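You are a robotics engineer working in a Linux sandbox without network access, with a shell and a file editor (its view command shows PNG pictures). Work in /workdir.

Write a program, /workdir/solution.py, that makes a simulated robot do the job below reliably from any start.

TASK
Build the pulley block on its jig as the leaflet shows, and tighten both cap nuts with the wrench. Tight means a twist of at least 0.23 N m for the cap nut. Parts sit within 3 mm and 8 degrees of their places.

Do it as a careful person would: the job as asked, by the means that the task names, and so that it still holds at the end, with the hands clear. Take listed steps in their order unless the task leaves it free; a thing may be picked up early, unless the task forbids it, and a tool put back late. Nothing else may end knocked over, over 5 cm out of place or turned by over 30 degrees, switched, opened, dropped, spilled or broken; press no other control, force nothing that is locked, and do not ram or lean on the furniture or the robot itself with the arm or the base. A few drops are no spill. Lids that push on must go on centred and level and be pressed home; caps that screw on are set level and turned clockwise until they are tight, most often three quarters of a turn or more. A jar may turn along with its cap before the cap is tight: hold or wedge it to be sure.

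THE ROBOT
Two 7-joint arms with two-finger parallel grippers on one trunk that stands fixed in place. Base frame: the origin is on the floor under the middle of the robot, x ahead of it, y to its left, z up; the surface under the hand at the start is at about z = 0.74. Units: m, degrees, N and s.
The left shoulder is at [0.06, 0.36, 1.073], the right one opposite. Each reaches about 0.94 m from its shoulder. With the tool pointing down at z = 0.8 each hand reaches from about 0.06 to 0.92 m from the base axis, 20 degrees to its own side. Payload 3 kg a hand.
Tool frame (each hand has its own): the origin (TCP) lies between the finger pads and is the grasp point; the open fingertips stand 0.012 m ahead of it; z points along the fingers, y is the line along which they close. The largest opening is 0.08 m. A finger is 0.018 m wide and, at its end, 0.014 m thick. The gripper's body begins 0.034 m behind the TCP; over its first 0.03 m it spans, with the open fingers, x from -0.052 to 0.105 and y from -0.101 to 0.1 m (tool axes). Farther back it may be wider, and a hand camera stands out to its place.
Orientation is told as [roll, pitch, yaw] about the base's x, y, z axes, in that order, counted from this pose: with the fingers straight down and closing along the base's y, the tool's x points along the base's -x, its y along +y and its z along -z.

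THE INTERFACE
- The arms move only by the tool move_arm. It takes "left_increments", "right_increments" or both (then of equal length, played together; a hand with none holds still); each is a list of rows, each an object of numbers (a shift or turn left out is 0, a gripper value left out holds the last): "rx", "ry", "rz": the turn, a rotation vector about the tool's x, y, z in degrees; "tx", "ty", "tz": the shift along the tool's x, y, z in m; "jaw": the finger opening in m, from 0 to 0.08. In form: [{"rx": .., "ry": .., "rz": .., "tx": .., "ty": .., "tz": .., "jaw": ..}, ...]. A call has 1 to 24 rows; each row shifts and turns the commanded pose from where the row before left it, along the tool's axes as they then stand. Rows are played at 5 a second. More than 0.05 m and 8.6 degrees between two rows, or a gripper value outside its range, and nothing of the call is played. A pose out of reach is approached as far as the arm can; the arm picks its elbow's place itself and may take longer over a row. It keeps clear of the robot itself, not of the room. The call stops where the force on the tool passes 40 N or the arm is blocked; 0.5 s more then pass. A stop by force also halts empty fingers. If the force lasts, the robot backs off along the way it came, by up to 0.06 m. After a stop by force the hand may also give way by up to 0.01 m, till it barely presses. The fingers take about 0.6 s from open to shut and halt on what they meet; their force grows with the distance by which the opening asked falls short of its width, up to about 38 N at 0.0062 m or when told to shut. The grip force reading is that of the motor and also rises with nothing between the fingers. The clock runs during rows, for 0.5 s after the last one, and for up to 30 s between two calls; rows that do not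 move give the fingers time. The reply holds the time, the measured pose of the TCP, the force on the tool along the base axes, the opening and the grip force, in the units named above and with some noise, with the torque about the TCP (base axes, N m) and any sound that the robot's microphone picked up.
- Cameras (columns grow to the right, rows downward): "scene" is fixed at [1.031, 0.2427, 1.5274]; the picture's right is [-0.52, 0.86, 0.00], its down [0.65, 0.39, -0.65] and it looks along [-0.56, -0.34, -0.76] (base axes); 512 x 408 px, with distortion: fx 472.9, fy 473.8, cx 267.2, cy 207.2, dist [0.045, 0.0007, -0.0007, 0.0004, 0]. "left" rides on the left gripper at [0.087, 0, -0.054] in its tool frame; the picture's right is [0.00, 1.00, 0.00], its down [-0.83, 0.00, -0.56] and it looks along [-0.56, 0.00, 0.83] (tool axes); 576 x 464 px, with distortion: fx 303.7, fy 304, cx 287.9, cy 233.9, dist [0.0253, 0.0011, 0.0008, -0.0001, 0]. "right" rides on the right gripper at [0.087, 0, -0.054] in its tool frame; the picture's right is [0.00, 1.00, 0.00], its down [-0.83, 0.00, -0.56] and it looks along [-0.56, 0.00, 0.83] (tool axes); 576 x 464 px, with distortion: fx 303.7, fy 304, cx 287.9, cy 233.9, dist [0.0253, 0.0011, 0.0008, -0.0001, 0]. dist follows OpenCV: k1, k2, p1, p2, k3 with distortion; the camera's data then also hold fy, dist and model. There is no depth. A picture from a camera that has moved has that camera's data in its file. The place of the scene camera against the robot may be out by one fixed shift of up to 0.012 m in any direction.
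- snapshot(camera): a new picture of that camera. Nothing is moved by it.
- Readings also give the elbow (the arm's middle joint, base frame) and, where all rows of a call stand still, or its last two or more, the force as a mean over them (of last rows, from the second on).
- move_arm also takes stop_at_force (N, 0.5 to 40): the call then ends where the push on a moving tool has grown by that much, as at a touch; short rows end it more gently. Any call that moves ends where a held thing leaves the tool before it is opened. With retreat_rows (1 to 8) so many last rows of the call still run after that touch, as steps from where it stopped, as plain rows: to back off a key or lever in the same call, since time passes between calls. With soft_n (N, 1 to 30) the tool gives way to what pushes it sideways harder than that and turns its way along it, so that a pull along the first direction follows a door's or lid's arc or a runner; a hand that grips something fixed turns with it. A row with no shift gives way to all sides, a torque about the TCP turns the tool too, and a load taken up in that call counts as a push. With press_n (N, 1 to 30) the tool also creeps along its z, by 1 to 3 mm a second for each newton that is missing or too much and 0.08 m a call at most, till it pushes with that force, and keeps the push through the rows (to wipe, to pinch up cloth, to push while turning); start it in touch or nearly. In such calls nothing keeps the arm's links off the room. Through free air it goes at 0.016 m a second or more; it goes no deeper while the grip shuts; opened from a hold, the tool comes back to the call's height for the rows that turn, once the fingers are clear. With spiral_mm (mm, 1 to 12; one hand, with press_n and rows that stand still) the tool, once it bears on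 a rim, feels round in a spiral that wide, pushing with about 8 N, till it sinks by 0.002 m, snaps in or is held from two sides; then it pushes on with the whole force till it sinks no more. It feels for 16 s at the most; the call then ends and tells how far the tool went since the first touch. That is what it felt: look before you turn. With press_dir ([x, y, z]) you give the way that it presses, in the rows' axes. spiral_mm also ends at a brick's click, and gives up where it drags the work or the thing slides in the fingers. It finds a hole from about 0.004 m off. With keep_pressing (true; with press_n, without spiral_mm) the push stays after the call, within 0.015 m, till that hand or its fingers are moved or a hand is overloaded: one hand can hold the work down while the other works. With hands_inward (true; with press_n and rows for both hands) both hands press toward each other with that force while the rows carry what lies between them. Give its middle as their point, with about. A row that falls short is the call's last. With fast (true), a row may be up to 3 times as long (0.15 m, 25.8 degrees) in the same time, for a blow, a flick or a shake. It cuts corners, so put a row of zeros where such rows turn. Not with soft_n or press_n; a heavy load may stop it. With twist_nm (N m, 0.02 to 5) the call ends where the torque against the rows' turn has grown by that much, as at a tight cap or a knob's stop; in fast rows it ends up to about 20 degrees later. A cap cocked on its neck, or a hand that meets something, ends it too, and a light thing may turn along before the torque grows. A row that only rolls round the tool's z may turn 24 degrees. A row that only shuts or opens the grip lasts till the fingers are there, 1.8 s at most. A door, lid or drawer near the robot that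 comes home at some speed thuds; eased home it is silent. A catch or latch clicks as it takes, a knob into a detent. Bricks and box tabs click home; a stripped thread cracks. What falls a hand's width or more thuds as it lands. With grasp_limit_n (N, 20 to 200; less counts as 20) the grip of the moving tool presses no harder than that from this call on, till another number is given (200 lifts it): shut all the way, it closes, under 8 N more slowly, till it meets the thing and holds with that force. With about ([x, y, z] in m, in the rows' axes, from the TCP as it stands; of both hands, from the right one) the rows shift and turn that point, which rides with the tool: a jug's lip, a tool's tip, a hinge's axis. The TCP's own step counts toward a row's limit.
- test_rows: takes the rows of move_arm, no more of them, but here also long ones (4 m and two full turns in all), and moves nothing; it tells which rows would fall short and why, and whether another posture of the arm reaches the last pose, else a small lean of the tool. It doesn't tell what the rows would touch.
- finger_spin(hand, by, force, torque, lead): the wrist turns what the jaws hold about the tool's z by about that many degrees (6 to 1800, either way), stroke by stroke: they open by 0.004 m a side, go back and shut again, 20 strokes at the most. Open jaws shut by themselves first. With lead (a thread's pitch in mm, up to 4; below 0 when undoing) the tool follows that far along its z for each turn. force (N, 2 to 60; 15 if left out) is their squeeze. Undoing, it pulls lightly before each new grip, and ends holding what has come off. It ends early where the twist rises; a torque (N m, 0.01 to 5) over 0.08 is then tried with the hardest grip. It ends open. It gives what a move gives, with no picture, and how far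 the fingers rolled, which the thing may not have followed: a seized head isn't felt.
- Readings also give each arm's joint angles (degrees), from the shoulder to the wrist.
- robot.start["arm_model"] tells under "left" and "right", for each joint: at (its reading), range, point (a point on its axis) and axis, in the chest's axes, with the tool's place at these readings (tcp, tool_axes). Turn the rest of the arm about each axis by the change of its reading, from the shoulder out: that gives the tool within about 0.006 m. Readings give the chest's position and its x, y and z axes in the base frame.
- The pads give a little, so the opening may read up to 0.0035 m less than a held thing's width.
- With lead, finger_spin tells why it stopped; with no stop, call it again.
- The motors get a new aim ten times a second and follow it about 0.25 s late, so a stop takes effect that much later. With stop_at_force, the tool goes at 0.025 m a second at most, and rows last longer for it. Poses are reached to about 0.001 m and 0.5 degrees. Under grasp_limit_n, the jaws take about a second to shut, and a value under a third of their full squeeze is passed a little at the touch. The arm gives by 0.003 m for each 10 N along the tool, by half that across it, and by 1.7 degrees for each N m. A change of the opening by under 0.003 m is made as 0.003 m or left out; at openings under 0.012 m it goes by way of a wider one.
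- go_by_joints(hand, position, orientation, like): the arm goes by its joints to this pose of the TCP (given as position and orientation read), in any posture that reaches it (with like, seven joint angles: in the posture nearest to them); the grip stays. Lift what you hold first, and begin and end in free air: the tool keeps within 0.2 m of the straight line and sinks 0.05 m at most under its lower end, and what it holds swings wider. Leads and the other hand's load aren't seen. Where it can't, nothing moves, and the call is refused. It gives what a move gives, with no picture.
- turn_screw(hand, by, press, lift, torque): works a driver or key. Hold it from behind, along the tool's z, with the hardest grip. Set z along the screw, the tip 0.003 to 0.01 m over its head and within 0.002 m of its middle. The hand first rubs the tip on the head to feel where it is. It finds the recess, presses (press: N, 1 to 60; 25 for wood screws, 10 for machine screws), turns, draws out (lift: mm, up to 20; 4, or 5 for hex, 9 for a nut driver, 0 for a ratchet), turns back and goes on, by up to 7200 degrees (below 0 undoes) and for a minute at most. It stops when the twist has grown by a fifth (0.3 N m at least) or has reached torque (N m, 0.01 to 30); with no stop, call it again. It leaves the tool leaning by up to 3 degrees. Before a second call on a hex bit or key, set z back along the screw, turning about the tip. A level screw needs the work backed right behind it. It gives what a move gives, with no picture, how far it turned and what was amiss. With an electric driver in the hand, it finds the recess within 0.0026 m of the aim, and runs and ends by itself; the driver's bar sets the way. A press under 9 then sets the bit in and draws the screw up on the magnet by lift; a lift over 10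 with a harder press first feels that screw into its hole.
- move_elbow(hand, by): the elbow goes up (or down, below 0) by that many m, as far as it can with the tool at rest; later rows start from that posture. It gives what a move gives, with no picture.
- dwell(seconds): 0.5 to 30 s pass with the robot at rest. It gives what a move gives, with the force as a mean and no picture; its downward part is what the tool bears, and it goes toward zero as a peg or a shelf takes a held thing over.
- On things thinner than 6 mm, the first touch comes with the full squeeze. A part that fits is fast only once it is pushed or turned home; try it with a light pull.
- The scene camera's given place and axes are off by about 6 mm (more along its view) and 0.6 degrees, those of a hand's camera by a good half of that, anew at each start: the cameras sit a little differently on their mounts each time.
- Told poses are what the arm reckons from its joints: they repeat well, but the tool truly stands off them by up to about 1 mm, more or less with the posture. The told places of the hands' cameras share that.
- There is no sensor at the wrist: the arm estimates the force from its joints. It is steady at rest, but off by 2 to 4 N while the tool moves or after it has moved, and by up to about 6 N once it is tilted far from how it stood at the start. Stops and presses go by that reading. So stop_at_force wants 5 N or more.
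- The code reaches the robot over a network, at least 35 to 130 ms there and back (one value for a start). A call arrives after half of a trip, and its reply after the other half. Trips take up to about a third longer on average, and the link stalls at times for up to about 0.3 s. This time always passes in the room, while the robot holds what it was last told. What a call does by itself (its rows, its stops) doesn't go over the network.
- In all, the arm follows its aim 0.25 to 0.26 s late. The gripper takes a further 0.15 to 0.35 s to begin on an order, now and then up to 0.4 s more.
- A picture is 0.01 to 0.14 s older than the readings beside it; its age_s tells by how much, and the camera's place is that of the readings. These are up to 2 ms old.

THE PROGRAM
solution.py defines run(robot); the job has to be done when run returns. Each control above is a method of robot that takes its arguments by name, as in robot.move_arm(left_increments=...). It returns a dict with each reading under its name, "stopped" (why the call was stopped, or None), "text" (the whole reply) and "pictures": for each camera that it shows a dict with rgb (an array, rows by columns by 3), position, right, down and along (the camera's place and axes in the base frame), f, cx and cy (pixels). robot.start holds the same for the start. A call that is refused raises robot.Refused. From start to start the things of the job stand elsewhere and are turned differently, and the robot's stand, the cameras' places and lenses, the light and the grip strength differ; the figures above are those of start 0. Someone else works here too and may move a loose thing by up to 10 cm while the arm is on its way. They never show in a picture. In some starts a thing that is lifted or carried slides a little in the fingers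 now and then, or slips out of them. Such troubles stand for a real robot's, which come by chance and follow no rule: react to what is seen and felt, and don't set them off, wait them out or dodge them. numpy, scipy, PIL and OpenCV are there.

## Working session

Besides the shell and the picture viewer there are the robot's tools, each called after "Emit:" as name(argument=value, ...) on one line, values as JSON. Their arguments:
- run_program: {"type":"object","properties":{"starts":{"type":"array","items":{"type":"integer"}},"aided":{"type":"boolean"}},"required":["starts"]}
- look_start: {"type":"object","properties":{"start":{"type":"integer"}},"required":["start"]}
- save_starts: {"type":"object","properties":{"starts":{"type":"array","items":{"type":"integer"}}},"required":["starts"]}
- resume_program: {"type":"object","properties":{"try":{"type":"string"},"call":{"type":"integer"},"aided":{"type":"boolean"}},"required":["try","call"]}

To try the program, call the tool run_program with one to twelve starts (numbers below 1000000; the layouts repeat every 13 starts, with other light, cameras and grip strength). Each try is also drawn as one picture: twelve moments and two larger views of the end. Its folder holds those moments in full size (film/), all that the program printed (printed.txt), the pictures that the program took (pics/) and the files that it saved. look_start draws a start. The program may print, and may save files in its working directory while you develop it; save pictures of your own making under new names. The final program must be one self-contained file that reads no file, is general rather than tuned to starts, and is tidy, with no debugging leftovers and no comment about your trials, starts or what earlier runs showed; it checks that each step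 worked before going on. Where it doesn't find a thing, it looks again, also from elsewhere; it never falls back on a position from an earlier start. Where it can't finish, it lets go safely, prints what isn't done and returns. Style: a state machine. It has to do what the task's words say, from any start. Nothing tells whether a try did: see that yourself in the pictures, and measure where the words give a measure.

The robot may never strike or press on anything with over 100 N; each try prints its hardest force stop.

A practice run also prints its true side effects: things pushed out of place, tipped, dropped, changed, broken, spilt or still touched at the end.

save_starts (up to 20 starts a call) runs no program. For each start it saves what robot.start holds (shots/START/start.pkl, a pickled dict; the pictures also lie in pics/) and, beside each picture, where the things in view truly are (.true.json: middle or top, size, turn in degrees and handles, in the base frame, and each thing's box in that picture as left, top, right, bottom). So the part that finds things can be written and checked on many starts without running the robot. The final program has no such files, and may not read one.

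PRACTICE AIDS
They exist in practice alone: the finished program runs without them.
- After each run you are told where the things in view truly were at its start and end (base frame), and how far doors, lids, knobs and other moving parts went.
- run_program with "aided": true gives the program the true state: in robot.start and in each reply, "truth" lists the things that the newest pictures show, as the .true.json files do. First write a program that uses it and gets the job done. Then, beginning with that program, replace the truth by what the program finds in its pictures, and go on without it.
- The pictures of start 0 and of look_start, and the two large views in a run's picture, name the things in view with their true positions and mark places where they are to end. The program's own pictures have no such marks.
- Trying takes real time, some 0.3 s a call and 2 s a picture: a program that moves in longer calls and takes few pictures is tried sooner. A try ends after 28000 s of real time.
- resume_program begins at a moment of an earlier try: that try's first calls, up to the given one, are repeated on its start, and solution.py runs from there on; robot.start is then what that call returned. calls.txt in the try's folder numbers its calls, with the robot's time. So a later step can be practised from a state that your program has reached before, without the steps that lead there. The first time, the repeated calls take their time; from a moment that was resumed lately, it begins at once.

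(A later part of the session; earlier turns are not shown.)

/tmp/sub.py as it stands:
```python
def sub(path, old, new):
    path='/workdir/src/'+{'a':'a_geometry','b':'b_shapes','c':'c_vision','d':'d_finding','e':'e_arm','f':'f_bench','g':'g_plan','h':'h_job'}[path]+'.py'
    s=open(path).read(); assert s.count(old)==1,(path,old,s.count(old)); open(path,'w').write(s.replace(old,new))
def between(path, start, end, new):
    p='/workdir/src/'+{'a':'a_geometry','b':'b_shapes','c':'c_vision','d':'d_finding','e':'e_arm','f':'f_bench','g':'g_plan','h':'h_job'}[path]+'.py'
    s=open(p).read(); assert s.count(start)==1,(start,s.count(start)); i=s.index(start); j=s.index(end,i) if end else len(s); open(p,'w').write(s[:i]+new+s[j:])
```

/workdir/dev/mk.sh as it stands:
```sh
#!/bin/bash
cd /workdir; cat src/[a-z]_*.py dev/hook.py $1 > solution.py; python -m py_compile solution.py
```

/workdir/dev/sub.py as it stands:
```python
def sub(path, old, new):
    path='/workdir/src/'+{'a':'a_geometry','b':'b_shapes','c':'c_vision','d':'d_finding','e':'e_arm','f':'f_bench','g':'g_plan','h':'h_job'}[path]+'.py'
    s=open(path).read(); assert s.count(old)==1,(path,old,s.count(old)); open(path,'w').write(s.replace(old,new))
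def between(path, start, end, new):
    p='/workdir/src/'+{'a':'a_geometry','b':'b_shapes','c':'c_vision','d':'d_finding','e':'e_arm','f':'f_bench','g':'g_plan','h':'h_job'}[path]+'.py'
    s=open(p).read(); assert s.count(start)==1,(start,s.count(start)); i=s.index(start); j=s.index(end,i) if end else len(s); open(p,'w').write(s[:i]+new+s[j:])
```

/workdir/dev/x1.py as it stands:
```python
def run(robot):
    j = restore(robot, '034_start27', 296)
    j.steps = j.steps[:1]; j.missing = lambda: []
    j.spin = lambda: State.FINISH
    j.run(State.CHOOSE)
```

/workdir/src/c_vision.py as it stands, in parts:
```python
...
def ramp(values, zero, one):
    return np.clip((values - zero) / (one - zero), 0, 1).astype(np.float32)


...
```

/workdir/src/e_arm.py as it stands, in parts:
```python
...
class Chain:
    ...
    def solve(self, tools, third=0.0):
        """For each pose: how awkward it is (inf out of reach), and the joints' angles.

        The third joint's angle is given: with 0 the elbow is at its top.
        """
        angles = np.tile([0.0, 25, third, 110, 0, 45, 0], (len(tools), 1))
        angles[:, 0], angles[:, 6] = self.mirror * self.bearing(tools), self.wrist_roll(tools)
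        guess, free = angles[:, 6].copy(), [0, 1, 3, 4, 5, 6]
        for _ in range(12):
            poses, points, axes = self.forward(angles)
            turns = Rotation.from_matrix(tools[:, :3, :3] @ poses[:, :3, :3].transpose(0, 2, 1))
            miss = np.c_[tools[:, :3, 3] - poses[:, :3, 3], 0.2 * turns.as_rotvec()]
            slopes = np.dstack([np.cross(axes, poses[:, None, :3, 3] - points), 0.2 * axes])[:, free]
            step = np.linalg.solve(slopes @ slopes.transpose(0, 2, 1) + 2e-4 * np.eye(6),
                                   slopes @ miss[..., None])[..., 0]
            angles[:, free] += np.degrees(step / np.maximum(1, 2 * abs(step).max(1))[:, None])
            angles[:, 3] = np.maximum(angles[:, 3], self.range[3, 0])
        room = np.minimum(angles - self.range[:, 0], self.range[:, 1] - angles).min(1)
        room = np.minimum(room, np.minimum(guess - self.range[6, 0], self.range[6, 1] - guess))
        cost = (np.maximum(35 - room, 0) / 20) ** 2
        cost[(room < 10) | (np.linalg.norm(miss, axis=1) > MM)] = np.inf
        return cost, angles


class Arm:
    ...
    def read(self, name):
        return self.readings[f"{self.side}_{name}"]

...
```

```bash
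cd /workdir && cat src/a_geometry.py src/c_vision.py
```

```text
import copy
import itertools
from collections import Counter
from dataclasses import dataclass, replace
from enum import Enum, auto
from functools import cached_property

import cv2
import numpy as np
from scipy import ndimage
from scipy.spatial.transform import Rotation

MM = 0.001
EYE = np.eye(4)
UP = np.array([0.0, 0.0, 1.0])
DOWN = np.diag([-1.0, 1.0, -1.0, 1.0])     # the tool's axes with the fingers straight down
CHANCE = np.random.default_rng(0)


# ---------------------------------------------------------------------------
# Poses (4 x 4 matrices; metres and degrees)
# ---------------------------------------------------------------------------

def pose_of(axes=np.eye(3), origin=(0, 0, 0)):
    pose = np.eye(4)
    pose[:3, :3], pose[:3, 3] = axes, origin
    return pose


def shift(x=0.0, y=0.0, z=0.0):
    return pose_of(origin=(x, y, z))


def turn(x=0.0, y=0.0, z=0.0):
    """The turn by a rotation vector."""
    return pose_of(cv2.Rodrigues(np.radians([x, y, z], dtype=float))[0])


def inverse(pose):
    return pose_of(pose[:3, :3].T, -pose[:3, :3].T @ pose[:3, 3])


def apply(pose, points):
    """The points moved by a pose, or by each of a stack of poses."""
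    if pose.ndim == 2:
        return np.asarray(points) @ pose[:3, :3].T + pose[:3, 3]
    return points @ pose[:, :3, :3].transpose(0, 2, 1) + pose[:, None, :3, 3]


def steps_as_poses(steps):
    """A stack of poses from rows of a shift and a rotation vector."""
    poses = np.tile(EYE, (len(steps), 1, 1))
    poses[:, :3, :3] = Rotation.from_rotvec(steps[:, 3:], degrees=True).as_matrix()
    poses[:, :3, 3] = steps[:, :3]
    return poses


def grid_of(reach, spacing):
    """All steps on a grid that reaches so far to both sides, in each of six ways."""
    axes = [np.arange(-np.ceil(far / gap), np.ceil(far / gap) + 1) * gap
            for far, gap in zip(reach, spacing)]
    return np.stack(np.meshgrid(*axes, indexing="ij"), -1).reshape(-1, len(axes))


def nudged(pose, step):
    """The pose shifted by step[:3] and turned by step[3:], in its own axes."""
    return pose @ shift(*step[:3]) @ turn(*step[3:6])


def step_between(first, second):
    """The step with which nudged() leads from the first pose to the second."""
    change = inverse(first) @ second
    return np.r_[change[:3, 3], Rotation.from_matrix(change[:3, :3]).as_rotvec(degrees=True)]


def is_near(first, second, within, angle):
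    miss = step_between(first, second)
    return np.linalg.norm(miss[:3]) < within and np.linalg.norm(miss[3:]) < angle


def unit(vectors):
    return vectors / (np.linalg.norm(vectors, axis=-1, keepdims=True) + 1e-12)


def wrap(angle, period=360.0):
    return (angle + period / 2) % period - period / 2


def heading(vector):
    return float(np.degrees(np.arctan2(vector[1], vector[0])))


def tilt_of(pose):
    """The angle between the pose's z axis and the vertical."""
    return np.degrees(np.arccos(np.clip(pose[..., 2, 2], -1, 1)))


def apart(first, second):
    """The level distance between two poses."""
    return float(np.linalg.norm(first[:2, 3] - second[:2, 3]))


# ---------------------------------------------------------------------------
# Solids: each tells its edges as seen from a point, and the distance to it
# ---------------------------------------------------------------------------

def arc(radius, start, end, centre=(0, 0), count=24):
    angles = np.radians(np.linspace(start, end, count))
    return np.c_[np.cos(angles), np.sin(angles)] * radius + centre


def circle(diameter, centre=(0, 0), count=40):
    return arc(diameter / 2, 0, 360, centre, count + 1)[:-1]


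def rectangle(x0, x1, y0, y1):
    return np.array([[x0, y0], [x1, y0], [x1, y1], [x0, y1]], float)


def stadium(length, width):
    reach = (length - width) / 2
    return np.vstack([arc(width / 2, -90, 90, (reach, 0)), arc(width / 2, 90, 270, (-reach, 0))])


def along_line(corners, spacing):
    """Evenly spread points on a polyline, and its direction at each."""
    sides = np.diff(corners, axis=0)
    ends = np.cumsum(np.linalg.norm(sides, axis=1))
    count = max(int(ends[-1] / spacing), 1)
    at = (np.arange(count) + 0.5) * ends[-1] / count
    index = np.searchsorted(ends, at)
    ways = unit(sides[index])
    return corners[index + 1] - ways * (ends[index] - at)[:, None], ways


class Prism:
    """An outline (anticlockwise, in mm) with holes, drawn out from low to high."""

    def __init__(self, outline, low, high, holes=(), shows="top bottom sides", spacing=2.0):
        self.loops = [np.asarray(loop, float) * MM for loop in (outline, *holes)]
        self.low, self.high = low * MM, high * MM
        self.shows, self.spacing = shows, spacing * MM

    @cached_property
    def rims(self):
        points, ways = [np.zeros((0, 3))], [np.zeros((0, 3))]
        for name, z in (("top", self.high), ("bottom", self.low)):
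            for loop in self.loops if name in self.shows else ():
                flat, way = along_line(np.vstack([loop, loop[:1]]), self.spacing)
                points.append(np.c_[flat, np.full(len(flat), z)])
                ways.append(np.c_[way, np.zeros(len(flat))])
        return np.vstack(points), np.vstack(ways)

    def edges(self, eye):
        points, ways = self.rims
        if "sides" not in self.shows:
            return points, ways
        loop = self.loops[0]
        sides = unit(np.roll(loop, -1, 0) - loop)
        facing = np.sum(sides[:, ::-1] * [1, -1] * (eye[:2] - loop), axis=1) > 0
        sharp = np.sum(sides * np.roll(sides, 1, 0), axis=1) < 0.7
        feet = loop[(facing != np.roll(facing, 1)) | (sharp & facing)]
        heights = along_line(np.array([[self.low], [self.high]]), self.spacing)[0]
        upright = np.c_[np.repeat(feet, len(heights), 0), np.tile(heights, (len(feet), 1))]
        return np.vstack([points, upright]), np.vstack([ways, np.tile(UP, (len(upright), 1))])

    @cached_property
    def field(self):
        """The signed distance to the outline on a grid: corner, cell and values."""
        corner = self.loops[0].min(0) - 0.02
        extent = self.loops[0].max(0) + 0.02 - corner
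        cell = max(0.2 * MM, extent.max() / 700)
        mask = np.zeros((extent[::-1] / cell).astype(int) + 1, np.uint8)
        cv2.fillPoly(mask, [np.round((loop - corner) / cell * 16).astype(np.int32)
                            for loop in self.loops], 1, shift=4)
        outside, inside = (cv2.distanceTransform(m, cv2.DIST_L2, 5) for m in (1 - mask, mask))
        return corner, cell, (outside - inside + mask) * cell

    def distance(self, points):
        corner, cell, values = self.field
        at = (points[..., :2] - corner) / cell
        index = np.clip(np.rint(at), 0, np.array(values.shape[::-1]) - 1).astype(int)
        level = values[index[..., 1], index[..., 0]]
        level = level + np.maximum(np.linalg.norm(at - index, axis=-1) - 1, 0) * cell
        upright = np.maximum(self.low - points[..., 2], points[..., 2] - self.high)
        return np.where((level > 0) & (upright > 0), np.hypot(level, upright),
                        np.maximum(level, upright))

    def hull(self, spacing):
        """Points spread over the outer walls."""
        loop = self.loops[0]
        flat = along_line(np.vstack([loop, loop[:1]]), spacing)[0]
        if len(loop) < 10:
            flat = np.vstack([flat, loop])
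        heights = np.linspace(self.low, self.high, int((self.high - self.low) / spacing) + 2)
        return np.vstack([np.c_[flat, np.full(len(flat), z)] for z in heights])


class Tube:
    """A round bar bent along a level line (mm)."""

    def __init__(self, line, height, diameter):
        self.line = np.c_[line, np.full(len(line), height)] * MM
        self.radius = diameter / 2 * MM
        self.points, self.ways = along_line(self.line, 2 * MM)

    def edges(self, eye):
        out = unit(np.cross(self.ways, self.points - eye)) * self.radius
        return np.vstack([self.points + out, self.points - out]), np.vstack([self.ways] * 2)

    def distance(self, points):
        squares = (np.sum(points ** 2, -1)[..., None] - 2 * points @ self.points.T
                   + np.sum(self.points ** 2, -1))
        return np.sqrt(np.maximum(squares.min(-1), 0)) - self.radius

    def hull(self, spacing):
        points, ways = along_line(self.line, spacing)
        out = np.cross(ways, UP)
        return np.vstack([points + way * self.radius for way in (out, -out, UP, -UP)])


class Lines:
    """Edges that show on a surface (polylines, mm); they have no bulk."""

    def __init__(self, *lines, spacing=1.0):
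        parts = [along_line(np.asarray(line, float) * MM, spacing * MM) for line in lines]
        self.points, self.ways = map(np.vstack, zip(*parts))

    def edges(self, eye):
        return self.points, self.ways

    def distance(self, points):
        return np.full(points.shape[:-1], np.inf)

    def hull(self, spacing):
        return self.points[:1]


class Placed:
    """A solid at a pose of its own."""

    def __init__(self, solid, pose):
        self.solid, self.pose, self.back = solid, pose, inverse(pose)

    def edges(self, eye):
        points, ways = self.solid.edges(apply(self.back, eye))
        return apply(self.pose, points), ways @ self.pose[:3, :3].T

    def distance(self, points):
        return self.solid.distance(apply(self.back, points))

    def hull(self, spacing):
        return apply(self.pose, self.solid.hull(spacing))


class Shape:
    """Several solids in one frame."""

    def __init__(self, *solids):
        self.solids = solids

    def edges(self, eye):
        return tuple(map(np.vstack, zip(*(solid.edges(eye) for solid in self.solids))))

    @cached_property
    def corners(self):
        """For each solid, points that span it."""
        return [solid.hull(4 * MM) for solid in self.solids]

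    @cached_property
    def hull(self):
        return np.vstack(self.corners)

    @cached_property
    def bounds(self):
        return self.hull.min(0), self.hull.max(0)

    def filling(self, count):
        """Some points inside it."""
        points = CHANCE.uniform(*self.bounds, (100 * count, 3))
        return points[self.distance(points) < 0][:count]

    def distance(self, points, within=0.05):
        """Signed distances; those beyond `within` are only lower bounds."""
        low, high = self.bounds
        gaps = np.max(np.maximum(low - points, points - high), axis=-1)
        near = gaps < within
        if near.any():
            gaps[near] = np.min([solid.distance(points[near]) for solid in self.solids], axis=0)
        return gaps


# ---------------------------------------------------------------------------
# Pictures, and fitting shapes to their edges
# ---------------------------------------------------------------------------

SIGHT_STEPS = 0.7 * MM * 1.22 ** np.arange(27)


class View:
    """A picture and the pose of its camera."""

    def __init__(self, picture, camera, tool=None, opening=None, wood=None):
        self.rgb = np.asarray(picture["rgb"], np.float32)
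        self.smooth = cv2.GaussianBlur(self.rgb, (0, 0), 0.8)
        self.size = np.array(self.rgb.shape[1::-1])
        self.focal = np.array([picture["f"], picture.get("fy", picture["f"])], float)
        self.centre = np.array([picture["cx"], picture["cy"]], float)
        self.lens = np.array(picture.get("dist", np.zeros(5)), float)
        self.camera, self.tool, self.opening = camera, tool, opening
        self.wood = wood    # the hue of the table in this camera, if it is known

    def pixels(self, points):
        """Where points that are given in the camera's frame show."""
        flat = np.clip(points[..., :2] / np.maximum(points[..., 2:], 1e-3), -3, 3)
        x, y = flat[..., 0], flat[..., 1]
        k1, k2, p1, p2, k3 = self.lens
        r2 = x * x + y * y
        gain = 1 + r2 * (k1 + r2 * (k2 + r2 * k3))
        bent = np.stack([x * gain + 2 * p1 * x * y + p2 * (r2 + 2 * x * x),
                         y * gain + 2 * p2 * x * y + p1 * (r2 + 2 * y * y)], -1)
        return bent * self.focal + self.centre

    def project(self, points):
        return self.pixels(apply(inverse(self.camera), points))

    def on_level(self, pixels, height):
        """The points at this height that show at these pixels."""
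        flat = (np.asarray(pixels, float) - self.centre) / self.focal
        rays = np.concatenate([flat, np.ones_like(flat[..., :1])], -1)
        for _ in range(4):
            rays[..., :2] += flat - (self.pixels(rays) - self.centre) / self.focal
        rays = rays @ self.camera[:3, :3].T
        eye = self.camera[:3, 3]
        return eye + rays * ((height - eye[2]) / np.minimum(rays[..., 2:], -1e-3))

    def inside(self, pixels, border=3):
        return np.all((pixels > border) & (pixels < self.size - 1 - border), axis=-1)

    def fingers(self):
        return [] if self.tool is None else fingers_at(self.tool, self.opening)

    @cached_property
    def contrast(self):
        """For each pixel, how the colour changes: the terms xx, xy, yy."""
        dx, dy = (cv2.Sobel(self.smooth, -1, *order) / 8 for order in ((1, 0), (0, 1)))
        return np.dstack([np.sum(a * b, -1) for a, b in ((dx, dx), (dx, dy), (dy, dy))])

    @cached_property
    def grain(self):
        """The change of colour per pixel that noise and wood grain make."""
        return float(np.sqrt(np.median(self.contrast[..., 0] + self.contrast[..., 2]))) + 0.3

    @property
    def tones(self):
        """For each pixel its hue (red and blue against green) and its lightness."""
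        logs = np.log(self.smooth + 10)
        return np.dstack([logs[..., 0] - logs[..., 1], logs[..., 2] - logs[..., 1], logs.mean(-1)])

    @cached_property
    def colours(self):
        """For each class of colour, how surely each pixel is of it; the wood is the reference."""
        tones, hue = self.tones, wood_hue([self]) if self.wood is None else self.wood
        unlike = np.linalg.norm(tones[..., :2] - hue, axis=-1)
        woody = unlike <= max(0.14, unlike.min())
        red, blue, light = np.moveaxis(tones - np.median(tones[woody], axis=0), -1, 0)
        wood = ramp(np.hypot(red, blue), 0.24, 0.12)
        plain = cv2.erode(np.float32(wood > 0.1), np.ones((3, 3)))
        near, far = (light - cv2.GaussianBlur(light * plain, (0, 0), blur)
                     / (cv2.GaussianBlur(plain, (0, 0), blur) + 0.01) for blur in (7, 20))
        grey = ramp(blue - red, 0.13, 0.3) * ramp(blue - red, 1.1, 0.8)
        return {"wood": wood * ramp(far, -0.85, -0.55),
                "light wood": plain * ramp(near, 0.05, 0.2),
                "grey": grey,
                "pale": grey * ramp(far, -0.45, -0.2),
                "dark": ramp(blue - red, 0.05, 0.2) * ramp(far, -0.1, -0.4),
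                "yellow": ramp(-blue, 0.1, 0.3) * ramp(red, 0.6, 0.45),
                "red": ramp(red, 0.35, 0.55)}

    def silhouette(self, bodies, grow=2):
        """A mask of where these bodies (shape, pose) show."""
        mask = np.zeros(self.rgb.shape[:2], np.uint8)
        for shape, pose in bodies:
            for corners in shape.corners:
                outline = cv2.convexHull(self.project(apply(pose, corners)).astype(np.int32))
                cv2.fillConvexPoly(mask, outline, 1)
        return cv2.dilate(mask, np.ones((2 * grow + 1,) * 2, np.uint8)) > 0


def wood_hue(views):
    """The hue of the table, from wide views: most of what is warmer than grey is its wood."""
    tones = np.vstack([view.tones[::4, ::4].reshape(-1, 3) for view in views])
    hues = tones[tones[:, 2] >= np.percentile(tones[:, 2], 25), :2]
    warmth = hues[:, 0] - hues[:, 1]
    return np.median(hues[warmth >= min(np.percentile(warmth, 3) + 0.23, warmth.max())], axis=0)


def ramp(values, zero, one):
    return np.clip((values - zero) / (one - zero), 0, 1).astype(np.float32)


def sample(image, pixels):
    count = pixels.size // 2
    rows = np.resize(pixels.astype(np.float32), (count // 1000 + 1, 1000, 2))
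    values = cv2.remap(image, rows, None, cv2.INTER_LINEAR, borderMode=cv2.BORDER_REPLICATE)
    return values.reshape(-1, *image.shape[2:])[:count].reshape(pixels.shape[:-1] + image.shape[2:])


def hidden(points, eye, bodies, depth=0.3 * MM):
    """Which points have one of the bodies (shape, pose) between them and the eye."""
    sight = points[:, None] + unit(eye - points)[:, None] * SIGHT_STEPS[:, None]
    covered = np.zeros(len(points), bool)
    for shape, pose in bodies:
        covered |= (shape.distance(apply(inverse(pose), sight), 2 * MM) < -depth).any(1)
    return covered


def visible_edges(view, shape, pose, screens=()):
    """Edge points in sight (shape's frame), their pixels and their normals in the picture."""
    eye = view.camera[:3, 3]
    points, ways = shape.edges(apply(inverse(pose), eye))
    placed = apply(pose, points)
    pixels = view.project(placed)
    runs = view.project(apply(pose, points + ways * MM)) - pixels
    keep = view.inside(pixels) & (np.linalg.norm(runs, axis=1) > 0.1)
    keep[keep] = ~hidden(placed[keep], eye, [(shape, pose)])
    keep[keep] = ~hidden(placed[keep], eye, screens, depth=0.0)
    return points[keep], pixels[keep], unit(runs[keep, ::-1] * [1, -1])


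def scan(view, shape, poses, screens=()):
    """How well the shape's edges lie on the picture's, at each of some similar poses."""
    points, _, normals = visible_edges(view, shape, poses[len(poses) // 2], screens)
    if len(points) < 8:
        return np.zeros(len(poses))
    skip = len(points) // 120 + 1
    points, (x, y) = np.float32(points[::skip]), np.float32(normals[::skip].T)
    scores = []
    for some in np.array_split(np.float32(inverse(view.camera) @ poses), len(poses) // 3000 + 1):
        xx, xy, yy = np.moveaxis(sample(view.contrast, view.pixels(apply(some, points))), -1, 0)
        across = np.maximum(xx * x * x + 2 * xy * x * y + yy * y * y, 0)
        excess = np.maximum(np.sqrt(across) - np.sqrt(np.maximum(xx + yy - across, 0)), 0)
        scores.append(np.mean(excess / (excess + 2 * view.grain), axis=1))
    return np.concatenate(scores)


def nearest_edges(view, pixels, normals, span):
    """For each pixel: how far along its normal the picture has an edge, and how clear that is."""
    steps = np.arange(-span - 1.5, span + 1.6, 0.5)
    lines = pixels[:, None] + normals[:, None] * steps[:, None]
    beside = normals[:, None, ::-1] * [1.2, -1.2]
    colours = sum(sample(view.smooth, lines + k * beside) for k in (-1, 0, 1)) / 3
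    change = np.linalg.norm(colours[:, 2:] - colours[:, :-2], axis=-1)
    before, middle, after = change[:, :-2], change[:, 1:-1], change[:, 2:]
    clear = middle ** 2 / (middle ** 2 + (3 * view.grain) ** 2)
    merit = np.sqrt(middle) * clear * np.exp(-0.5 * (steps[2:-2] / (0.6 * span)) ** 2)
    merit *= (middle >= before) & (middle >= after)
    best = np.arange(len(pixels)), merit.argmax(1)
    bend = np.maximum(2 * middle[best] - before[best] - after[best], 1e-6)
    offsets = steps[2:-2][best[1]] + np.clip(0.25 * (after[best] - before[best]) / bend, -0.5, 0.5)
    return offsets, clear[best] * (merit[best] > 0)


def fit(arrange, spread, spans=(6, 4, 3, 2, 2)):
    """Finds the parameters with which shapes lie on the edges of pictures.

    arrange(parameters) lists (view, camera, shape, pose, screens); spread tells how far each
    parameter may be from zero. Returns the parameters and the share of edges that were found.
    """
    spread = np.asarray(spread, float)
    free = np.flatnonzero(spread)
    values, share = np.zeros(len(spread)), 0.0
    for span in spans:
        found = []
        for view, camera, shape, pose, screens in arrange(values):
            view.camera = camera
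            points, pixels, normals = visible_edges(view, shape, pose, screens)
            offsets, clear = (nearest_edges(view, pixels, normals, span) if len(points)
                              else np.zeros((2, 0)))
            found.append((points, normals, np.sum(pixels * normals, 1) + offsets, clear))
        clear = np.concatenate([entry[3] for entry in found])
        if len(clear) < 8:
            return values, 0.0

        def misses(trial):
            return np.concatenate([
                np.sum(view.pixels(apply(inverse(camera) @ pose, points)) * normals, 1) - aims
                for (view, camera, _, pose, _), (points, normals, aims, _)
                in zip(arrange(trial), found)])

        miss = misses(values)
        slopes = np.stack([(misses(values + 0.01 * row) - miss) / 0.01
                           for row in np.diag(spread)[free]], 1)
        step = np.zeros(len(free))
        for width in (span, span / 2, span / 3, span / 3):
            weights = clear / (1 + ((miss + slopes @ step) / width) ** 2) ** 2
            step = -np.linalg.solve(slopes.T * weights @ slopes + np.eye(len(free)),
                                    slopes.T @ (weights * miss) + values[free] / spread[free])
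        values[free] += step * spread[free]
        share = float(np.mean(clear * np.exp(-0.5 * (miss + slopes @ step) ** 2)))
    return values, share


def locate(views, shape, pose, search, spread, axes=np.eye(3), screens=(), liking=0.0, pivot=None):
    """Finds a shape near a pose: first on a grid that reaches as far as `search`, then finely.

    Both `search` and `spread` are a shift and a turn in these axes, about the pivot or else the
    shape's middle; `liking` favours the given pose. Returns the pose and the share of edges found.
    """
    middle = np.mean(shape.bounds, axis=0)
    frame = pose_of(axes, apply(pose, middle) if pivot is None else pivot)
    rest = inverse(frame) @ pose
    screens = [[*view.fingers(), *screens] for view in views]
    if np.any(search):
        gap = 2 * min(np.linalg.norm(view.camera[:3, 3] - frame[:3, 3]) / view.focal[0]
                      for view in views)
        angle = min(np.degrees(1.3 * gap / np.linalg.norm(shape.hull - middle, axis=1).max()), 6)
        steps = grid_of(search, [gap] * 3 + [angle] * 3)
        poses = frame @ steps_as_poses(steps)
        scores = sum(scan(view, shape, poses @ rest, cover) for view, cover in zip(views, screens))
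        scores = scores * (1 - liking * np.linalg.norm(steps / np.add(search, 1e-9), axis=1))
        frame = poses[np.argmax(scores)]
    step, share = fit(lambda step: [(view, view.camera, shape, nudged(frame, step) @ rest, cover)
                                    for view, cover in zip(views, screens)], spread, (4, 3, 2, 2))
    return nudged(frame, step) @ rest, share
```

```bash
cd /workdir && cat src/d_finding.py
```

```text
# ---------------------------------------------------------------------------
# Finding things on the table
# ---------------------------------------------------------------------------

AREA = np.array([[0.1, -0.7], [1.25, 0.6]])     # the corners of the region that is mapped
MOSAIC_CELL = 2 * MM
SMALL = 25 * MM         # a small part extends less than this from its middle


def round_kernel(across):
    return cv2.getStructuringElement(cv2.MORPH_ELLIPSE, (across, across))


def value_at(grid, points, cell=MOSAIC_CELL):
    """What a map holds under these points."""
    cells = ((points[..., :2] - AREA[0].astype(np.float32)) / cell + 0.5).astype(np.int32)
    return grid[np.clip(cells[..., 1], 0, grid.shape[0] - 1),
                np.clip(cells[..., 0], 0, grid.shape[1] - 1)]


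def in_frame(frame, grid):
    """The x and y of a level grid's cells in another frame."""
    x, y = np.moveaxis((grid - frame[:2, 3]) @ frame[:2, :2], -1, 0)
    return x, y


class Mosaic:
    """Several views laid over each other, as a map of the table."""

    GRID = np.float32(np.dstack(np.meshgrid(*(np.arange(*ends, MOSAIC_CELL) for ends in AREA.T))))

    def __init__(self, views, screens=()):
        self.views, self.screens, self.layouts = views, [], {}
        self.clear = [np.float32(~view.silhouette(view.fingers())) for view in views]
        self.cover(screens)

    def cover(self, bodies):
        """Leaves out what these bodies hide."""
        self.screens += bodies
        for view, clear in zip(self.views, self.clear):
            clear[view.silhouette(bodies)] = 0

    def layout(self, level):
        """For each view, where it shows the cells at this level, and how much it counts."""
        if level not in self.layouts:
            points = np.dstack([self.GRID, np.full_like(self.GRID[..., 0], TABLE + level)])
            self.layouts[level] = []
            for view in self.views:
                seen = apply(inverse(view.camera).astype(np.float32), points)
                pixels = view.pixels(seen).astype(np.float32)
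                self.layouts[level].append((pixels, view.inside(pixels) / np.sum(seen ** 2, -1) ** 2))
        return self.layouts[level]

    def map(self, colour, level, unseen=0.0):
        total, weights = 1e-3 * unseen, 1e-3
        for view, clear, (pixels, weight) in zip(self.views, self.clear, self.layout(level)):
            weight = weight * sample(clear, pixels)
            total, weights = total + weight * sample(view.colours[colour], pixels), weights + weight
        return total / weights

    def bare(self, places, level):
        """For places at a level: whether any view sees past them to the wood."""
        points = np.concatenate([places, np.full_like(places[..., :1], TABLE + level)], -1)
        past = False
        for view, clear in zip(self.views, self.clear):
            pixels = view.project(points)
            wood = cv2.erode(view.colours["wood"] * clear, np.ones((3, 3)))
            past = past | (view.inside(pixels) & (sample(wood, pixels) > 0.7))
        return past

    def matches(self, shape, rest, colour, level, yaws, allowed=1.0, least=0.3, most=6, alone=False):
        """The likeliest poses (and their scores) of a shape of one colour that rests so.

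        The shape has to stand out from what is around it; if it is alone, that is wood.
        """
        inner = self.map(colour, level)
        maps = inner, 1 - self.map("wood", level, unseen=1.0) if alone else inner
        stencils = footprint(shape, rest)
        half = len(stencils[0]) // 2
        best, best_yaw = np.zeros((2, *inner.shape))
        for yaw in yaws:
            turning = cv2.getRotationMatrix2D((half, half), -float(yaw), 1)
            inside, around = (cv2.filter2D(layer, -1, cv2.warpAffine(stencil, turning, stencil.shape))
                              for layer, stencil in zip(maps, stencils))
            score = (inside - around) * allowed
            best_yaw[score > best] = yaw
            best = np.maximum(best, score)
        found = []
        while len(found) < most and best.max() > least:
            cell = np.unravel_index(best.argmax(), best.shape)
            pose = shift(*self.GRID[cell], TABLE) @ turn(z=best_yaw[cell]) @ rest
            found.append((pose, float(best[cell])))
            cv2.circle(best, (int(cell[1]), int(cell[0])), max(int(half * 0.8), 7), 0, -1)
        return found

    def views_of(self, shape, pose, count=3):
        """The nearest views that show most of a shape."""
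        points = apply(pose, shape.hull[::len(shape.hull) // 40 + 1])
        merits = []
        for view, clear in zip(self.views, self.clear):
            pixels = view.project(points)
            shown = np.mean(view.inside(pixels) * sample(clear, pixels))
            merits.append(shown ** 3 / np.linalg.norm(view.camera[:3, 3] - points.mean(0)))
        order = np.argsort(merits)[::-1][:count]
        return [self.views[k] for k in order if merits[k] >= 0.4 * merits[order[0]]]


def footprint(shape, rest):
    """Two stencils: what a resting shape covers, and a band around that."""
    points = apply(rest, shape.hull)
    half = int(np.linalg.norm(points[:, :2], axis=1).max() / MOSAIC_CELL) + 6
    x, y = np.meshgrid(*[np.arange(-half, half + 1) * MOSAIC_CELL] * 2)
    gaps = np.min([shape.distance(apply(inverse(rest), np.dstack([x, y, np.full_like(x, z)])))
                   for z in np.linspace(points[:, 2].min(), points[:, 2].max(), 9)[1:-1]], axis=0)
    return [np.float32(mask / mask.sum()) for mask in (gaps < 0, (gaps > 3 * MM) & (gaps < 9 * MM))]


def level_search(reach, angle):
    return [reach, reach, 0, 0, 0, angle]


def about_middle(shape, pose, yaw):
    """The pose turned about the vertical through the shape's middle."""
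    middle = apply(pose, np.mean(shape.bounds, axis=0))
    return shift(*middle) @ turn(z=yaw) @ shift(*-middle) @ pose


def labels_in_front(views, jig):
    """The jig's pose, or the one half a turn from it: whichever puts the labels where they show."""
    spots = np.array([[side * x, y, 8.5] for side in (-1, 1) for x in range(16, 57, 4)
                      for y in (-41, -38, -35)]) * MM

    def whiteness(pose):
        return sum(sample(view.colours["pale"] * view.smooth[..., 2] ** 2,
                          view.project(apply(pose, spots))).mean() for view in views)

    return max((jig, jig @ turn(z=180)), key=whiteness)


def find_jig(views):
    """The jig's pose, roughly: a yellow plate with a base, labels and studs. Or None."""
    found = []
    for view in views:
        for seed, _ in Mosaic([view]).matches(PLATE, EYE, "yellow", 24 * MM, range(0, 180, 8),
                                              least=0.2, most=3):
            pose, share = locate([view], JIG, seed, level_search(9 * MM, 8), level_search(3 * MM, 3))
            found.append((labels_in_front([view], pose), share))
    pose, share = max(found, key=lambda entry: entry[1], default=(None, 0))
    return pose if share > 0.58 else None


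def find_leaflet(mosaic, jig):
    """The pose of the leaflet, a pale sheet whose foot runs behind the jig. Or None."""
    x, y = in_frame(jig, mosaic.GRID)
    behind = (np.hypot(x, y) < 0.27) & (y > 0.03)
    yaws = heading(jig[:, 0]) + np.arange(-40, 41, 2)
    for seed, _ in mosaic.matches(LEAFLET_FOOT, EYE, "grey", 6 * MM, yaws, behind, 0.15, most=1):
        return locate(mosaic.views, LEAFLET, seed, [0, 8 * MM, 0, 0, 0, 1.5], level_search(4 * MM, 1),
                      seed[:3, :3], mosaic.screens)[0]
    return None


def calibrate(views, jig):
    """Finds how the camera sits on the hand, and the jig, from views of the jig and the fingers.

    Returns the mount, the jig's pose and the share of the edges that were found.
    """
    marks = [finger_marks(view.opening) for view in views]
    shifts = steps_as_poses(grid_of([7 * MM, 7 * MM, 15 * MM, 0, 0, 0], [0.8 * MM] * 2 + [MM] * 4))
    scores = 0
    for view, mark in zip(views, marks):
        view.camera = view.tool @ CAMERA_MOUNT
        scores = scores + scan(view, mark, view.camera @ shifts @ inverse(CAMERA_MOUNT))
    mount = CAMERA_MOUNT @ inverse(shifts[np.argmax(scores)])
    for view in views:
        view.camera = view.tool @ mount
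    jig = locate(views[:2], JIG, jig, level_search(40 * MM, 4), level_search(3 * MM, 3))[0]
    jig = labels_in_front(views, jig)

    def arrange(values):
        cameras = [view.tool @ nudged(mount, values[:6]) for view in views]
        return ([(view, camera, JIG, nudged(jig, values[6:12]), view.fingers())
                 for view, camera in zip(views, cameras)]
                + [(view, camera, mark, view.tool @ shift(*values[12:]), ())
                   for view, camera, mark in zip(views, cameras, marks)])

    values, share = fit(arrange, [2 * MM] * 3 + [0.5] * 3 + level_search(2 * MM, 2) + [0.5 * MM] * 3)
    return nudged(mount, values[:6]), nudged(jig, values[6:12]), share


def find_table(mosaic, jig):
    """A mask of the table top: it ends where the wood ends, in front of the jig and to its sides."""
    x, y = in_frame(jig, mosaic.GRID)
    wood = mosaic.map("wood", 0.0, unseen=-1.0)

    def up_to_edge(along, band):
        counted = band & (wood > -0.01) & (along > 0)
        bins = np.rint(along[counted] / (4 * MM)).astype(int)
        shares = np.r_[np.bincount(bins, wood[counted]) / (np.bincount(bins) + 1e-6), np.zeros(45)]
        ahead = np.lib.stride_tricks.sliding_window_view(shares[30:], 14).max(1)
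        return along < (28 + np.argmax(ahead < 0.55)) * 4 * MM

    front = up_to_edge(-y, abs(x) < 0.3)
    return front & up_to_edge(x, front & (y < 0.05)) & up_to_edge(-x, front & (y < 0.05))


def refine(views, kind, pose, screens, reach, angle):
    """Fits a part that rests near this pose. Returns its pose and the share of its edges found."""
    turns = 0 if kind.period == 0 and tilt_of(pose) < 45 else 1
    pose, share = locate(views, kind.shape, pose, level_search(reach, angle * turns),
                         [3 * MM, 3 * MM, *kind.play, 4 * turns],
                         turn(z=heading(pose[:, 0]))[:3, :3], screens)
    return shift(z=max(TABLE - apply(pose, kind.shape.hull)[:, 2].min(), 0)) @ pose, share


def colouring(views, kind, pose, screens):
    """How much of a part's outline its colour fills, and how much wood is around it, at best."""
    shares = [(0.0, 0.0)]
    for view in views:
        free = ~view.silhouette([*screens, *view.fingers()])
        inner, near, far = (view.silhouette([(kind.shape, pose)], grow) for grow in (0, 3, 7))
        if (inner & free).any() and (far & ~near & free).any():
            shares.append((view.colours[kind.colour][inner & free].mean(),
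                           view.colours["wood"][far & ~near & free].mean()))
    return np.max(shares, axis=0)


def best_fit(views, kind, pose, screens, reach):
    """Like refine(), for a part of which only the outline is known so far."""
    yaws = range(0, 360, 30) if kind is nut else (0, 180) if kind is wrench else (0,)
    starts = [shift(z=rise) @ about_middle(kind.shape, pose, yaw)
              for yaw in yaws for rise in (0, *kind.rises)]
    angle = 15 if kind.reach < SMALL else 5
    return max((refine(views, kind, start, screens, reach, angle) for start in starts),
               key=lambda entry: entry[1])


def sightings(mosaic, kind, allowed, count, least):
    """The parts of a kind that the mosaic shows, the clearest first.

    At least this share of the edges has to show, and more where there isn't wood all around.
    """
    found = []
    for rest in kind.centred_rests:
        yaws = np.arange(0, 360 if kind.period == 360 else 180,
                         min(np.degrees(6 * MM / kind.reach), 30)) if kind.shows_yaw(rest) else [0]
        for seed, score in mosaic.matches(kind.shape, rest, kind.colour, kind.level, yaws, allowed, 0.22,
                                          count + (3 if kind.reach < SMALL else 1), alone=True):
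            views = mosaic.views_of(kind.shape, seed)
            pose, share = best_fit(views, kind, seed, mosaic.screens, 9 * MM)
            fill, wood = colouring(views, kind, pose, mosaic.screens)
            part = Part(kind, pose)
            if share > least + max(0.95 - wood, 0) / 2 and fill > 0.3 and value_at(allowed, part.middle):
                found.append((1.5 * share + score / 2 + wood, part))
    return [part for _, part in sorted(found, key=lambda entry: -entry[0])]


def find_parts(mosaic, kinds, allowed):
    """Looks for one part for each of these kinds, and covers in the mosaic those it finds."""
    parts = []
    for kind in filter(kinds.count, KINDS):
        if kind.reach < SMALL:
            bulky = np.uint8(mosaic.map("wood", 8 * MM, unseen=1.0) < 0.5)
            allowed = allowed & (cv2.dilate(cv2.erode(bulky, np.ones((17, 17))), np.ones((21, 21))) == 0)
        chosen = []
        for part in sightings(mosaic, kind, allowed, kinds.count(kind), kind.far_share):
            if all(np.linalg.norm(part.middle - other.middle) > 0.018 for other in parts + chosen):
                chosen.append(part)
        chosen = chosen[:kinds.count(kind)]
        mosaic.cover([part.body for part in chosen])
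        parts += chosen
    return parts


def strange_heights(mosaic, allowed, unknown=False):
    """A map of the heights of what the mosaic shows and has not covered.

    What the views cannot see over, and ground that is unknown, is taken to slope up like a leaflet.
    """
    strange = allowed & (mosaic.map("wood", 0.0, unseen=1.0) < 0.4) & ~mosaic.bare(mosaic.GRID, 0.0)
    strange = cv2.morphologyEx(np.uint8(strange), cv2.MORPH_OPEN, round_kernel(5)) > 0
    heights = np.zeros(strange.shape, np.float32)
    for level in np.arange(6, 61, 6) * MM:
        heights[strange] = level
        strange[strange] = ~mosaic.bare(mosaic.GRID[strange], level)
    inward = cv2.distanceTransform(np.uint8(strange | unknown), cv2.DIST_L2, 5) * MOSAIC_CELL
    return np.maximum(cv2.dilate(heights, round_kernel(3)),
                      np.minimum(LEAFLET_SLOPE * inward, LEAFLET_TOP))


def leaflet_heights(leaflet, margin, mosaic=None):
    """A map of the leaflet's slope. It goes on to both sides, except where the table is bare."""
    x, y = in_frame(leaflet, Mosaic.GRID)
    heights = (y > -margin) * np.minimum(6 * MM + LEAFLET_SLOPE * (y + margin), LEAFLET_TOP)
    if mosaic is not None:
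        columns = np.arange(-0.7, 0.7, MOSAIC_CELL)
        strip = np.dstack(np.meshgrid(columns, np.arange(0, 0.05, MOSAIC_CELL)))
        bare = mosaic.bare(strip @ leaflet[:2, :2].T + leaflet[:2, 3], 0.0).mean(0) > 0.8
        heights *= np.interp(x, columns, ~ndimage.binary_erosion(bare, iterations=2)) > 0
    return heights.astype(np.float32)


def board_heights(jig):
    """A map of the room to leave for the board at the back of the bench, which the leaflet hides."""
    x, y = in_frame(jig, Mosaic.GRID)
    return np.float32((y > 0.31) & (x < 0.08)) * BOARD_TOP


def find_in_hand(view, kind, hold, screens=()):
    """The tool's pose in the frame of the part it holds, and the share of edges found.

    One picture hardly tells how far off a small part is, so it counts as unmoved unless it shows
    in another place.
    """
    shape, expected, axes = kind.shape, view.tool @ inverse(hold), view.tool[:3, :3]
    search, spread = (([0] * 6, [0.1 * MM, 0.3 * MM, 0.3 * MM, 0.5, 0.5, 1]) if kind.reach < SMALL
                      else ([0, MM, 0, 0, 0, 1.5], [1.5 * MM, 0.3 * MM, MM, 1.5, 1.5, 1]))
    pose, share = locate([view], shape, expected, search, spread, axes, screens, liking=0.05)
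    slipped, better = locate([view], shape, expected, [12 * MM, 0, 12 * MM, 0, 18, 0],
                             [2 * MM, 0.3 * MM, 2 * MM, 3, 3, 3], axes, screens, liking=0.05)
    moved = view.project(apply(slipped, shape.hull)) - view.project(apply(pose, shape.hull))
    fills = [colouring([view], kind, guess, screens)[0] for guess in (pose, slipped)]
    if better > share + 0.06 and np.linalg.norm(moved, axis=1).mean() > 2.5 and fills[1] > fills[0] - 0.1:
        pose, share = slipped, better
    return inverse(pose) @ view.tool, share


def find_pivoted(view, kind, hold, screens):
    """Like find_in_hand(), for the wrench on a nut: there it can only pivot between the pads."""
    expected = view.tool @ inverse(hold)
    pads = apply(expected, [apply(hold, BITE * UP)[0], 0, 0])
    pose, share = locate([view], kind.shape, expected, [0, 0, 0, 0, 10, 2],
                         [0.5 * MM, 0.3 * MM, 0.1 * MM, 1, 2, 1], view.tool[:3, :3], screens, 0.05, pads)
    return inverse(pose) @ view.tool, share


def find_on_stud(views, kind, seat, screens):
    """A part that sits on its stud at or above its seat: its pose, and the share of edges found."""
    half = max(TABLE + STUD_TOP - seat[2, 3], 0) / 2
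    turns = {0: 0, 60: 30, 180: 0, 360: 12}[kind.period]
    return locate(views, kind.shape, shift(z=half) @ seat, [0, 0, half + 2 * MM, 0, 0, turns],
                  [0.7 * MM, 0.7 * MM, 2 * MM, 1.5, 1.5, 3 * bool(kind.period)], screens=screens)


def find_through_ring(view, pose, wrench_pose):
    """The pose of a nut that sits on its stud at any yaw, from a look through the wrench's ring."""
    return locate([view], NUT, pose, [MM, MM, 0, 0, 0, 30], [MM, MM, 0.2 * MM, 0, 0, 3],
                  screens=[(WRENCH, wrench_pose)], liking=0.1)[0]


# ---------------------------------------------------------------------------
# Finding a part that has fallen, and may lie anyhow
# ---------------------------------------------------------------------------

# The rounds of the search: blur (pixels), poses that are kept, variants of each, their scatter (mm)
ROUNDS = ((5, 3000, 8, 6), (5, 1500, 12, 5), (4, 700, 20, 4), (3, 300, 30, 3), (3, 150, 50, 3),
          (2, 80, 60, 2), (2, 40, 100, 1.5), (1, 20, 100, 1), (1, 1, 1, 0))


def new_edges(view, known):
    """For each pixel the doubled direction of its edge, except where a known body has an edge."""
    xx, xy, yy = np.moveaxis(view.contrast, -1, 0)
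    field = np.dstack([yy - xx, -2 * xy])
    field /= np.linalg.norm(field, axis=-1, keepdims=True) + (4 * view.grain) ** 2
    field[view.silhouette(view.fingers())] = 0
    for body in known:
        _, pixels, normals = visible_edges(view, *body, [other for other in known if other is not body])
        along = normals[:, ::-1] * [3, -3]
        strokes = np.rint(np.stack([pixels - along, pixels + along], 1)).astype(np.int32)
        cv2.polylines(field, strokes, False, (0, 0), 3)
    return field


class Likeness:
    """Tells for many poses at once how much the views look as if a part lay there."""

    SIDES = unit(CHANCE.normal(size=(300, 3)))

    def __init__(self, views, kind, known, relief):
        self.views, self.kind, self.relief = views, kind, relief
        self.fields = [new_edges(view, known) for view in views]
        self.outlines = np.float32([self.outline(kind.centre + 0.2 * side) for side in self.SIDES])
        self.inner = np.float32(kind.shape.filling(24))

    def outline(self, eye, count=48):
        """Edge points that show from there, and for each a second one along its edge."""
        points, ways = self.kind.shape.edges(eye)
        shown = np.flatnonzero(~hidden(points, eye, [(self.kind.shape, EYE)]))
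        shown = shown[np.arange(count) * len(shown) // count]
        return points[shown], points[shown] + ways[shown] * MM

    def rate(self, poses, blur):
        edges = colour = 0
        for view, field in zip(self.views, self.fields):
            seen = np.float32(inverse(view.camera) @ poses)
            inner = apply(seen, self.inner)
            sides = np.argmin(np.einsum("nji,nj->ni", seen[:, :3, :3], inner.mean(1)) @ self.SIDES.T, 1)
            first, second = (view.pixels(apply(seen, self.outlines[sides, k])) for k in (0, 1))
            x, y = np.moveaxis(unit(second - first), -1, 0)
            a, b = np.moveaxis(sample(cv2.GaussianBlur(field, (0, 0), blur), first), -1, 0)
            edges += np.mean((a * (x * x - y * y) + 2 * b * x * y) * view.inside(first), 1)
            pixels = view.pixels(inner)
            colour += np.mean(sample(view.colours[self.kind.colour], pixels) * view.inside(pixels), 1)
        depths = self.relief.under(apply(np.float32(poses), self.inner))
        lies_on_top = np.mean(ramp(depths, 4 * MM, MM), 1) * ramp(depths.max(1), -14 * MM, -6 * MM)
        return edges * colour * lies_on_top / len(self.views) ** 2


def find_fallen(views, kind, place, scatter, known, relief):
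    """A part that lies anyhow on top of the relief, about so far from a place. Or None."""
    count = 60000
    moves, yaws = np.zeros((2, count, 6))
    moves[:, :2] = CHANCE.normal(place[:2], scatter, (count, 2))
    moves[:, 3:5] = CHANCE.normal(0, CHANCE.choice([0, 10, 30], (count, 1)), (count, 2))
    yaws[:, 5] = CHANCE.uniform(0, 360, count)
    poses = steps_as_poses(moves) @ steps_as_poses(yaws) @ CHANCE.choice(kind.centred_rests, count)
    poses[:, 2, 3] += relief.lift(poses, CHANCE.choice(kind.shape.hull, 60))
    likeness, middle = Likeness(views, kind, known, relief), shift(*kind.centre)
    for blur, kept, variants, stray in ROUNDS:
        scores = np.concatenate([likeness.rate(some, blur)
                                 for some in np.array_split(poses, len(poses) // 5000 + 1)])
        best = np.arange(0, len(poses), len(poses) // count) + scores.reshape(count, -1).argmax(1)
        poses, count = poses[best[np.argsort(-scores[best])[:kept]]].repeat(variants, 0), kept
        sizes = np.outer(np.arange(len(poses)) % variants / variants * stray * MM,
                         np.repeat([1, np.degrees(1 / kind.reach)], 3))
        poses = poses @ middle @ steps_as_poses(CHANCE.normal(0, sizes)) @ inverse(middle)
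    pose, share = locate(views, kind.shape, poses[0], [0] * 6, [2 * MM] * 3 + [5] * 3, screens=known)
    return Part(kind, pose, fallen=True) if share > 0.44 and scores.max() > 0.18 else None
```

```bash
cd /workdir && cat > /tmp/e.py <<'E'
exec(open('/workdir/dev/sub.py').read())
sub('e','''        cost = (np.maximum(35 - room, 0) / 20) ** 2
''','''        bend = angles[:, 5] * np.exp(1j * np.radians(angles[:, 4]))     # of the wrist: down, and sideways
        cost = (np.maximum(35 - room, 0) / 20) ** 2 + 2 * ramp(bend.real + abs(bend.imag) / 3, 20, -10)
''')
E
python /tmp/e.py; bash dev/mk.sh "dev/res.py dev/x1.py"
```

```text
(no output)
```

Emit:
resume_program(try="034_start27", call=296, aided=true)

```text
start 27: the program ran to its end; ended at 765 s after 40 calls; force stops 0; side effects: none; picture: runs/037_start27/film.png
truly, at the start (base frame, m): long axle sleeve middle [0.875, -0.053, 0.758], turned -159.0 degrees; nylon sheave middle [0.749, 0.01, 0.748], turned -25.0 degrees; short collar middle [0.545, -0.227, 0.746], turned 81.0 degrees; nylon sheave middle [0.627, -0.055, 0.748], turned 159.0 degrees; short collar middle [0.675, -0.233, 0.746], turned -40.0 degrees; divider disc middle [0.502, 0.0, 0.748], turned 175.0 degrees; cheek plate middle [0.34, 0.035, 0.752], turned 180.0 degrees; lifting hook middle [0.414, -0.098, 0.747], turned -162.0 degrees; cap nut middle [0.547, 0.092, 0.748], turned -121.0 degrees; cap nut middle [0.572, 0.044, 0.748], turned -176.0 degrees; leaflet middle [0.506, -0.37, 0.873], turned -177.0 degrees; wrench middle [0.385, -0.19, 0.755], turned -180.0 degrees
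truly, at the end (base frame, m): nylon sheave middle [0.676, -0.13, 0.792], turned 155.0 degrees; nylon sheave middle [0.676, -0.13, 0.772], turned -21.0 degrees; short collar middle [0.604, -0.13, 0.77], turned 150.0 degrees; divider disc middle [0.676, -0.13, 0.782], turned 40.0 degrees; cheek plate middle [0.64, -0.131, 0.804], turned 0.0 degrees; lifting hook middle [0.566, -0.128, 0.78], turned -178.0 degrees; cap nut middle [0.547, 0.092, 0.748], turned -121.0 degrees; cap nut middle [0.676, -0.13, 0.824], turned 75.0 degrees; leaflet middle [0.506, -0.37, 0.873], turned -177.0 degrees
Not done: a cap nut over the sheaves
```

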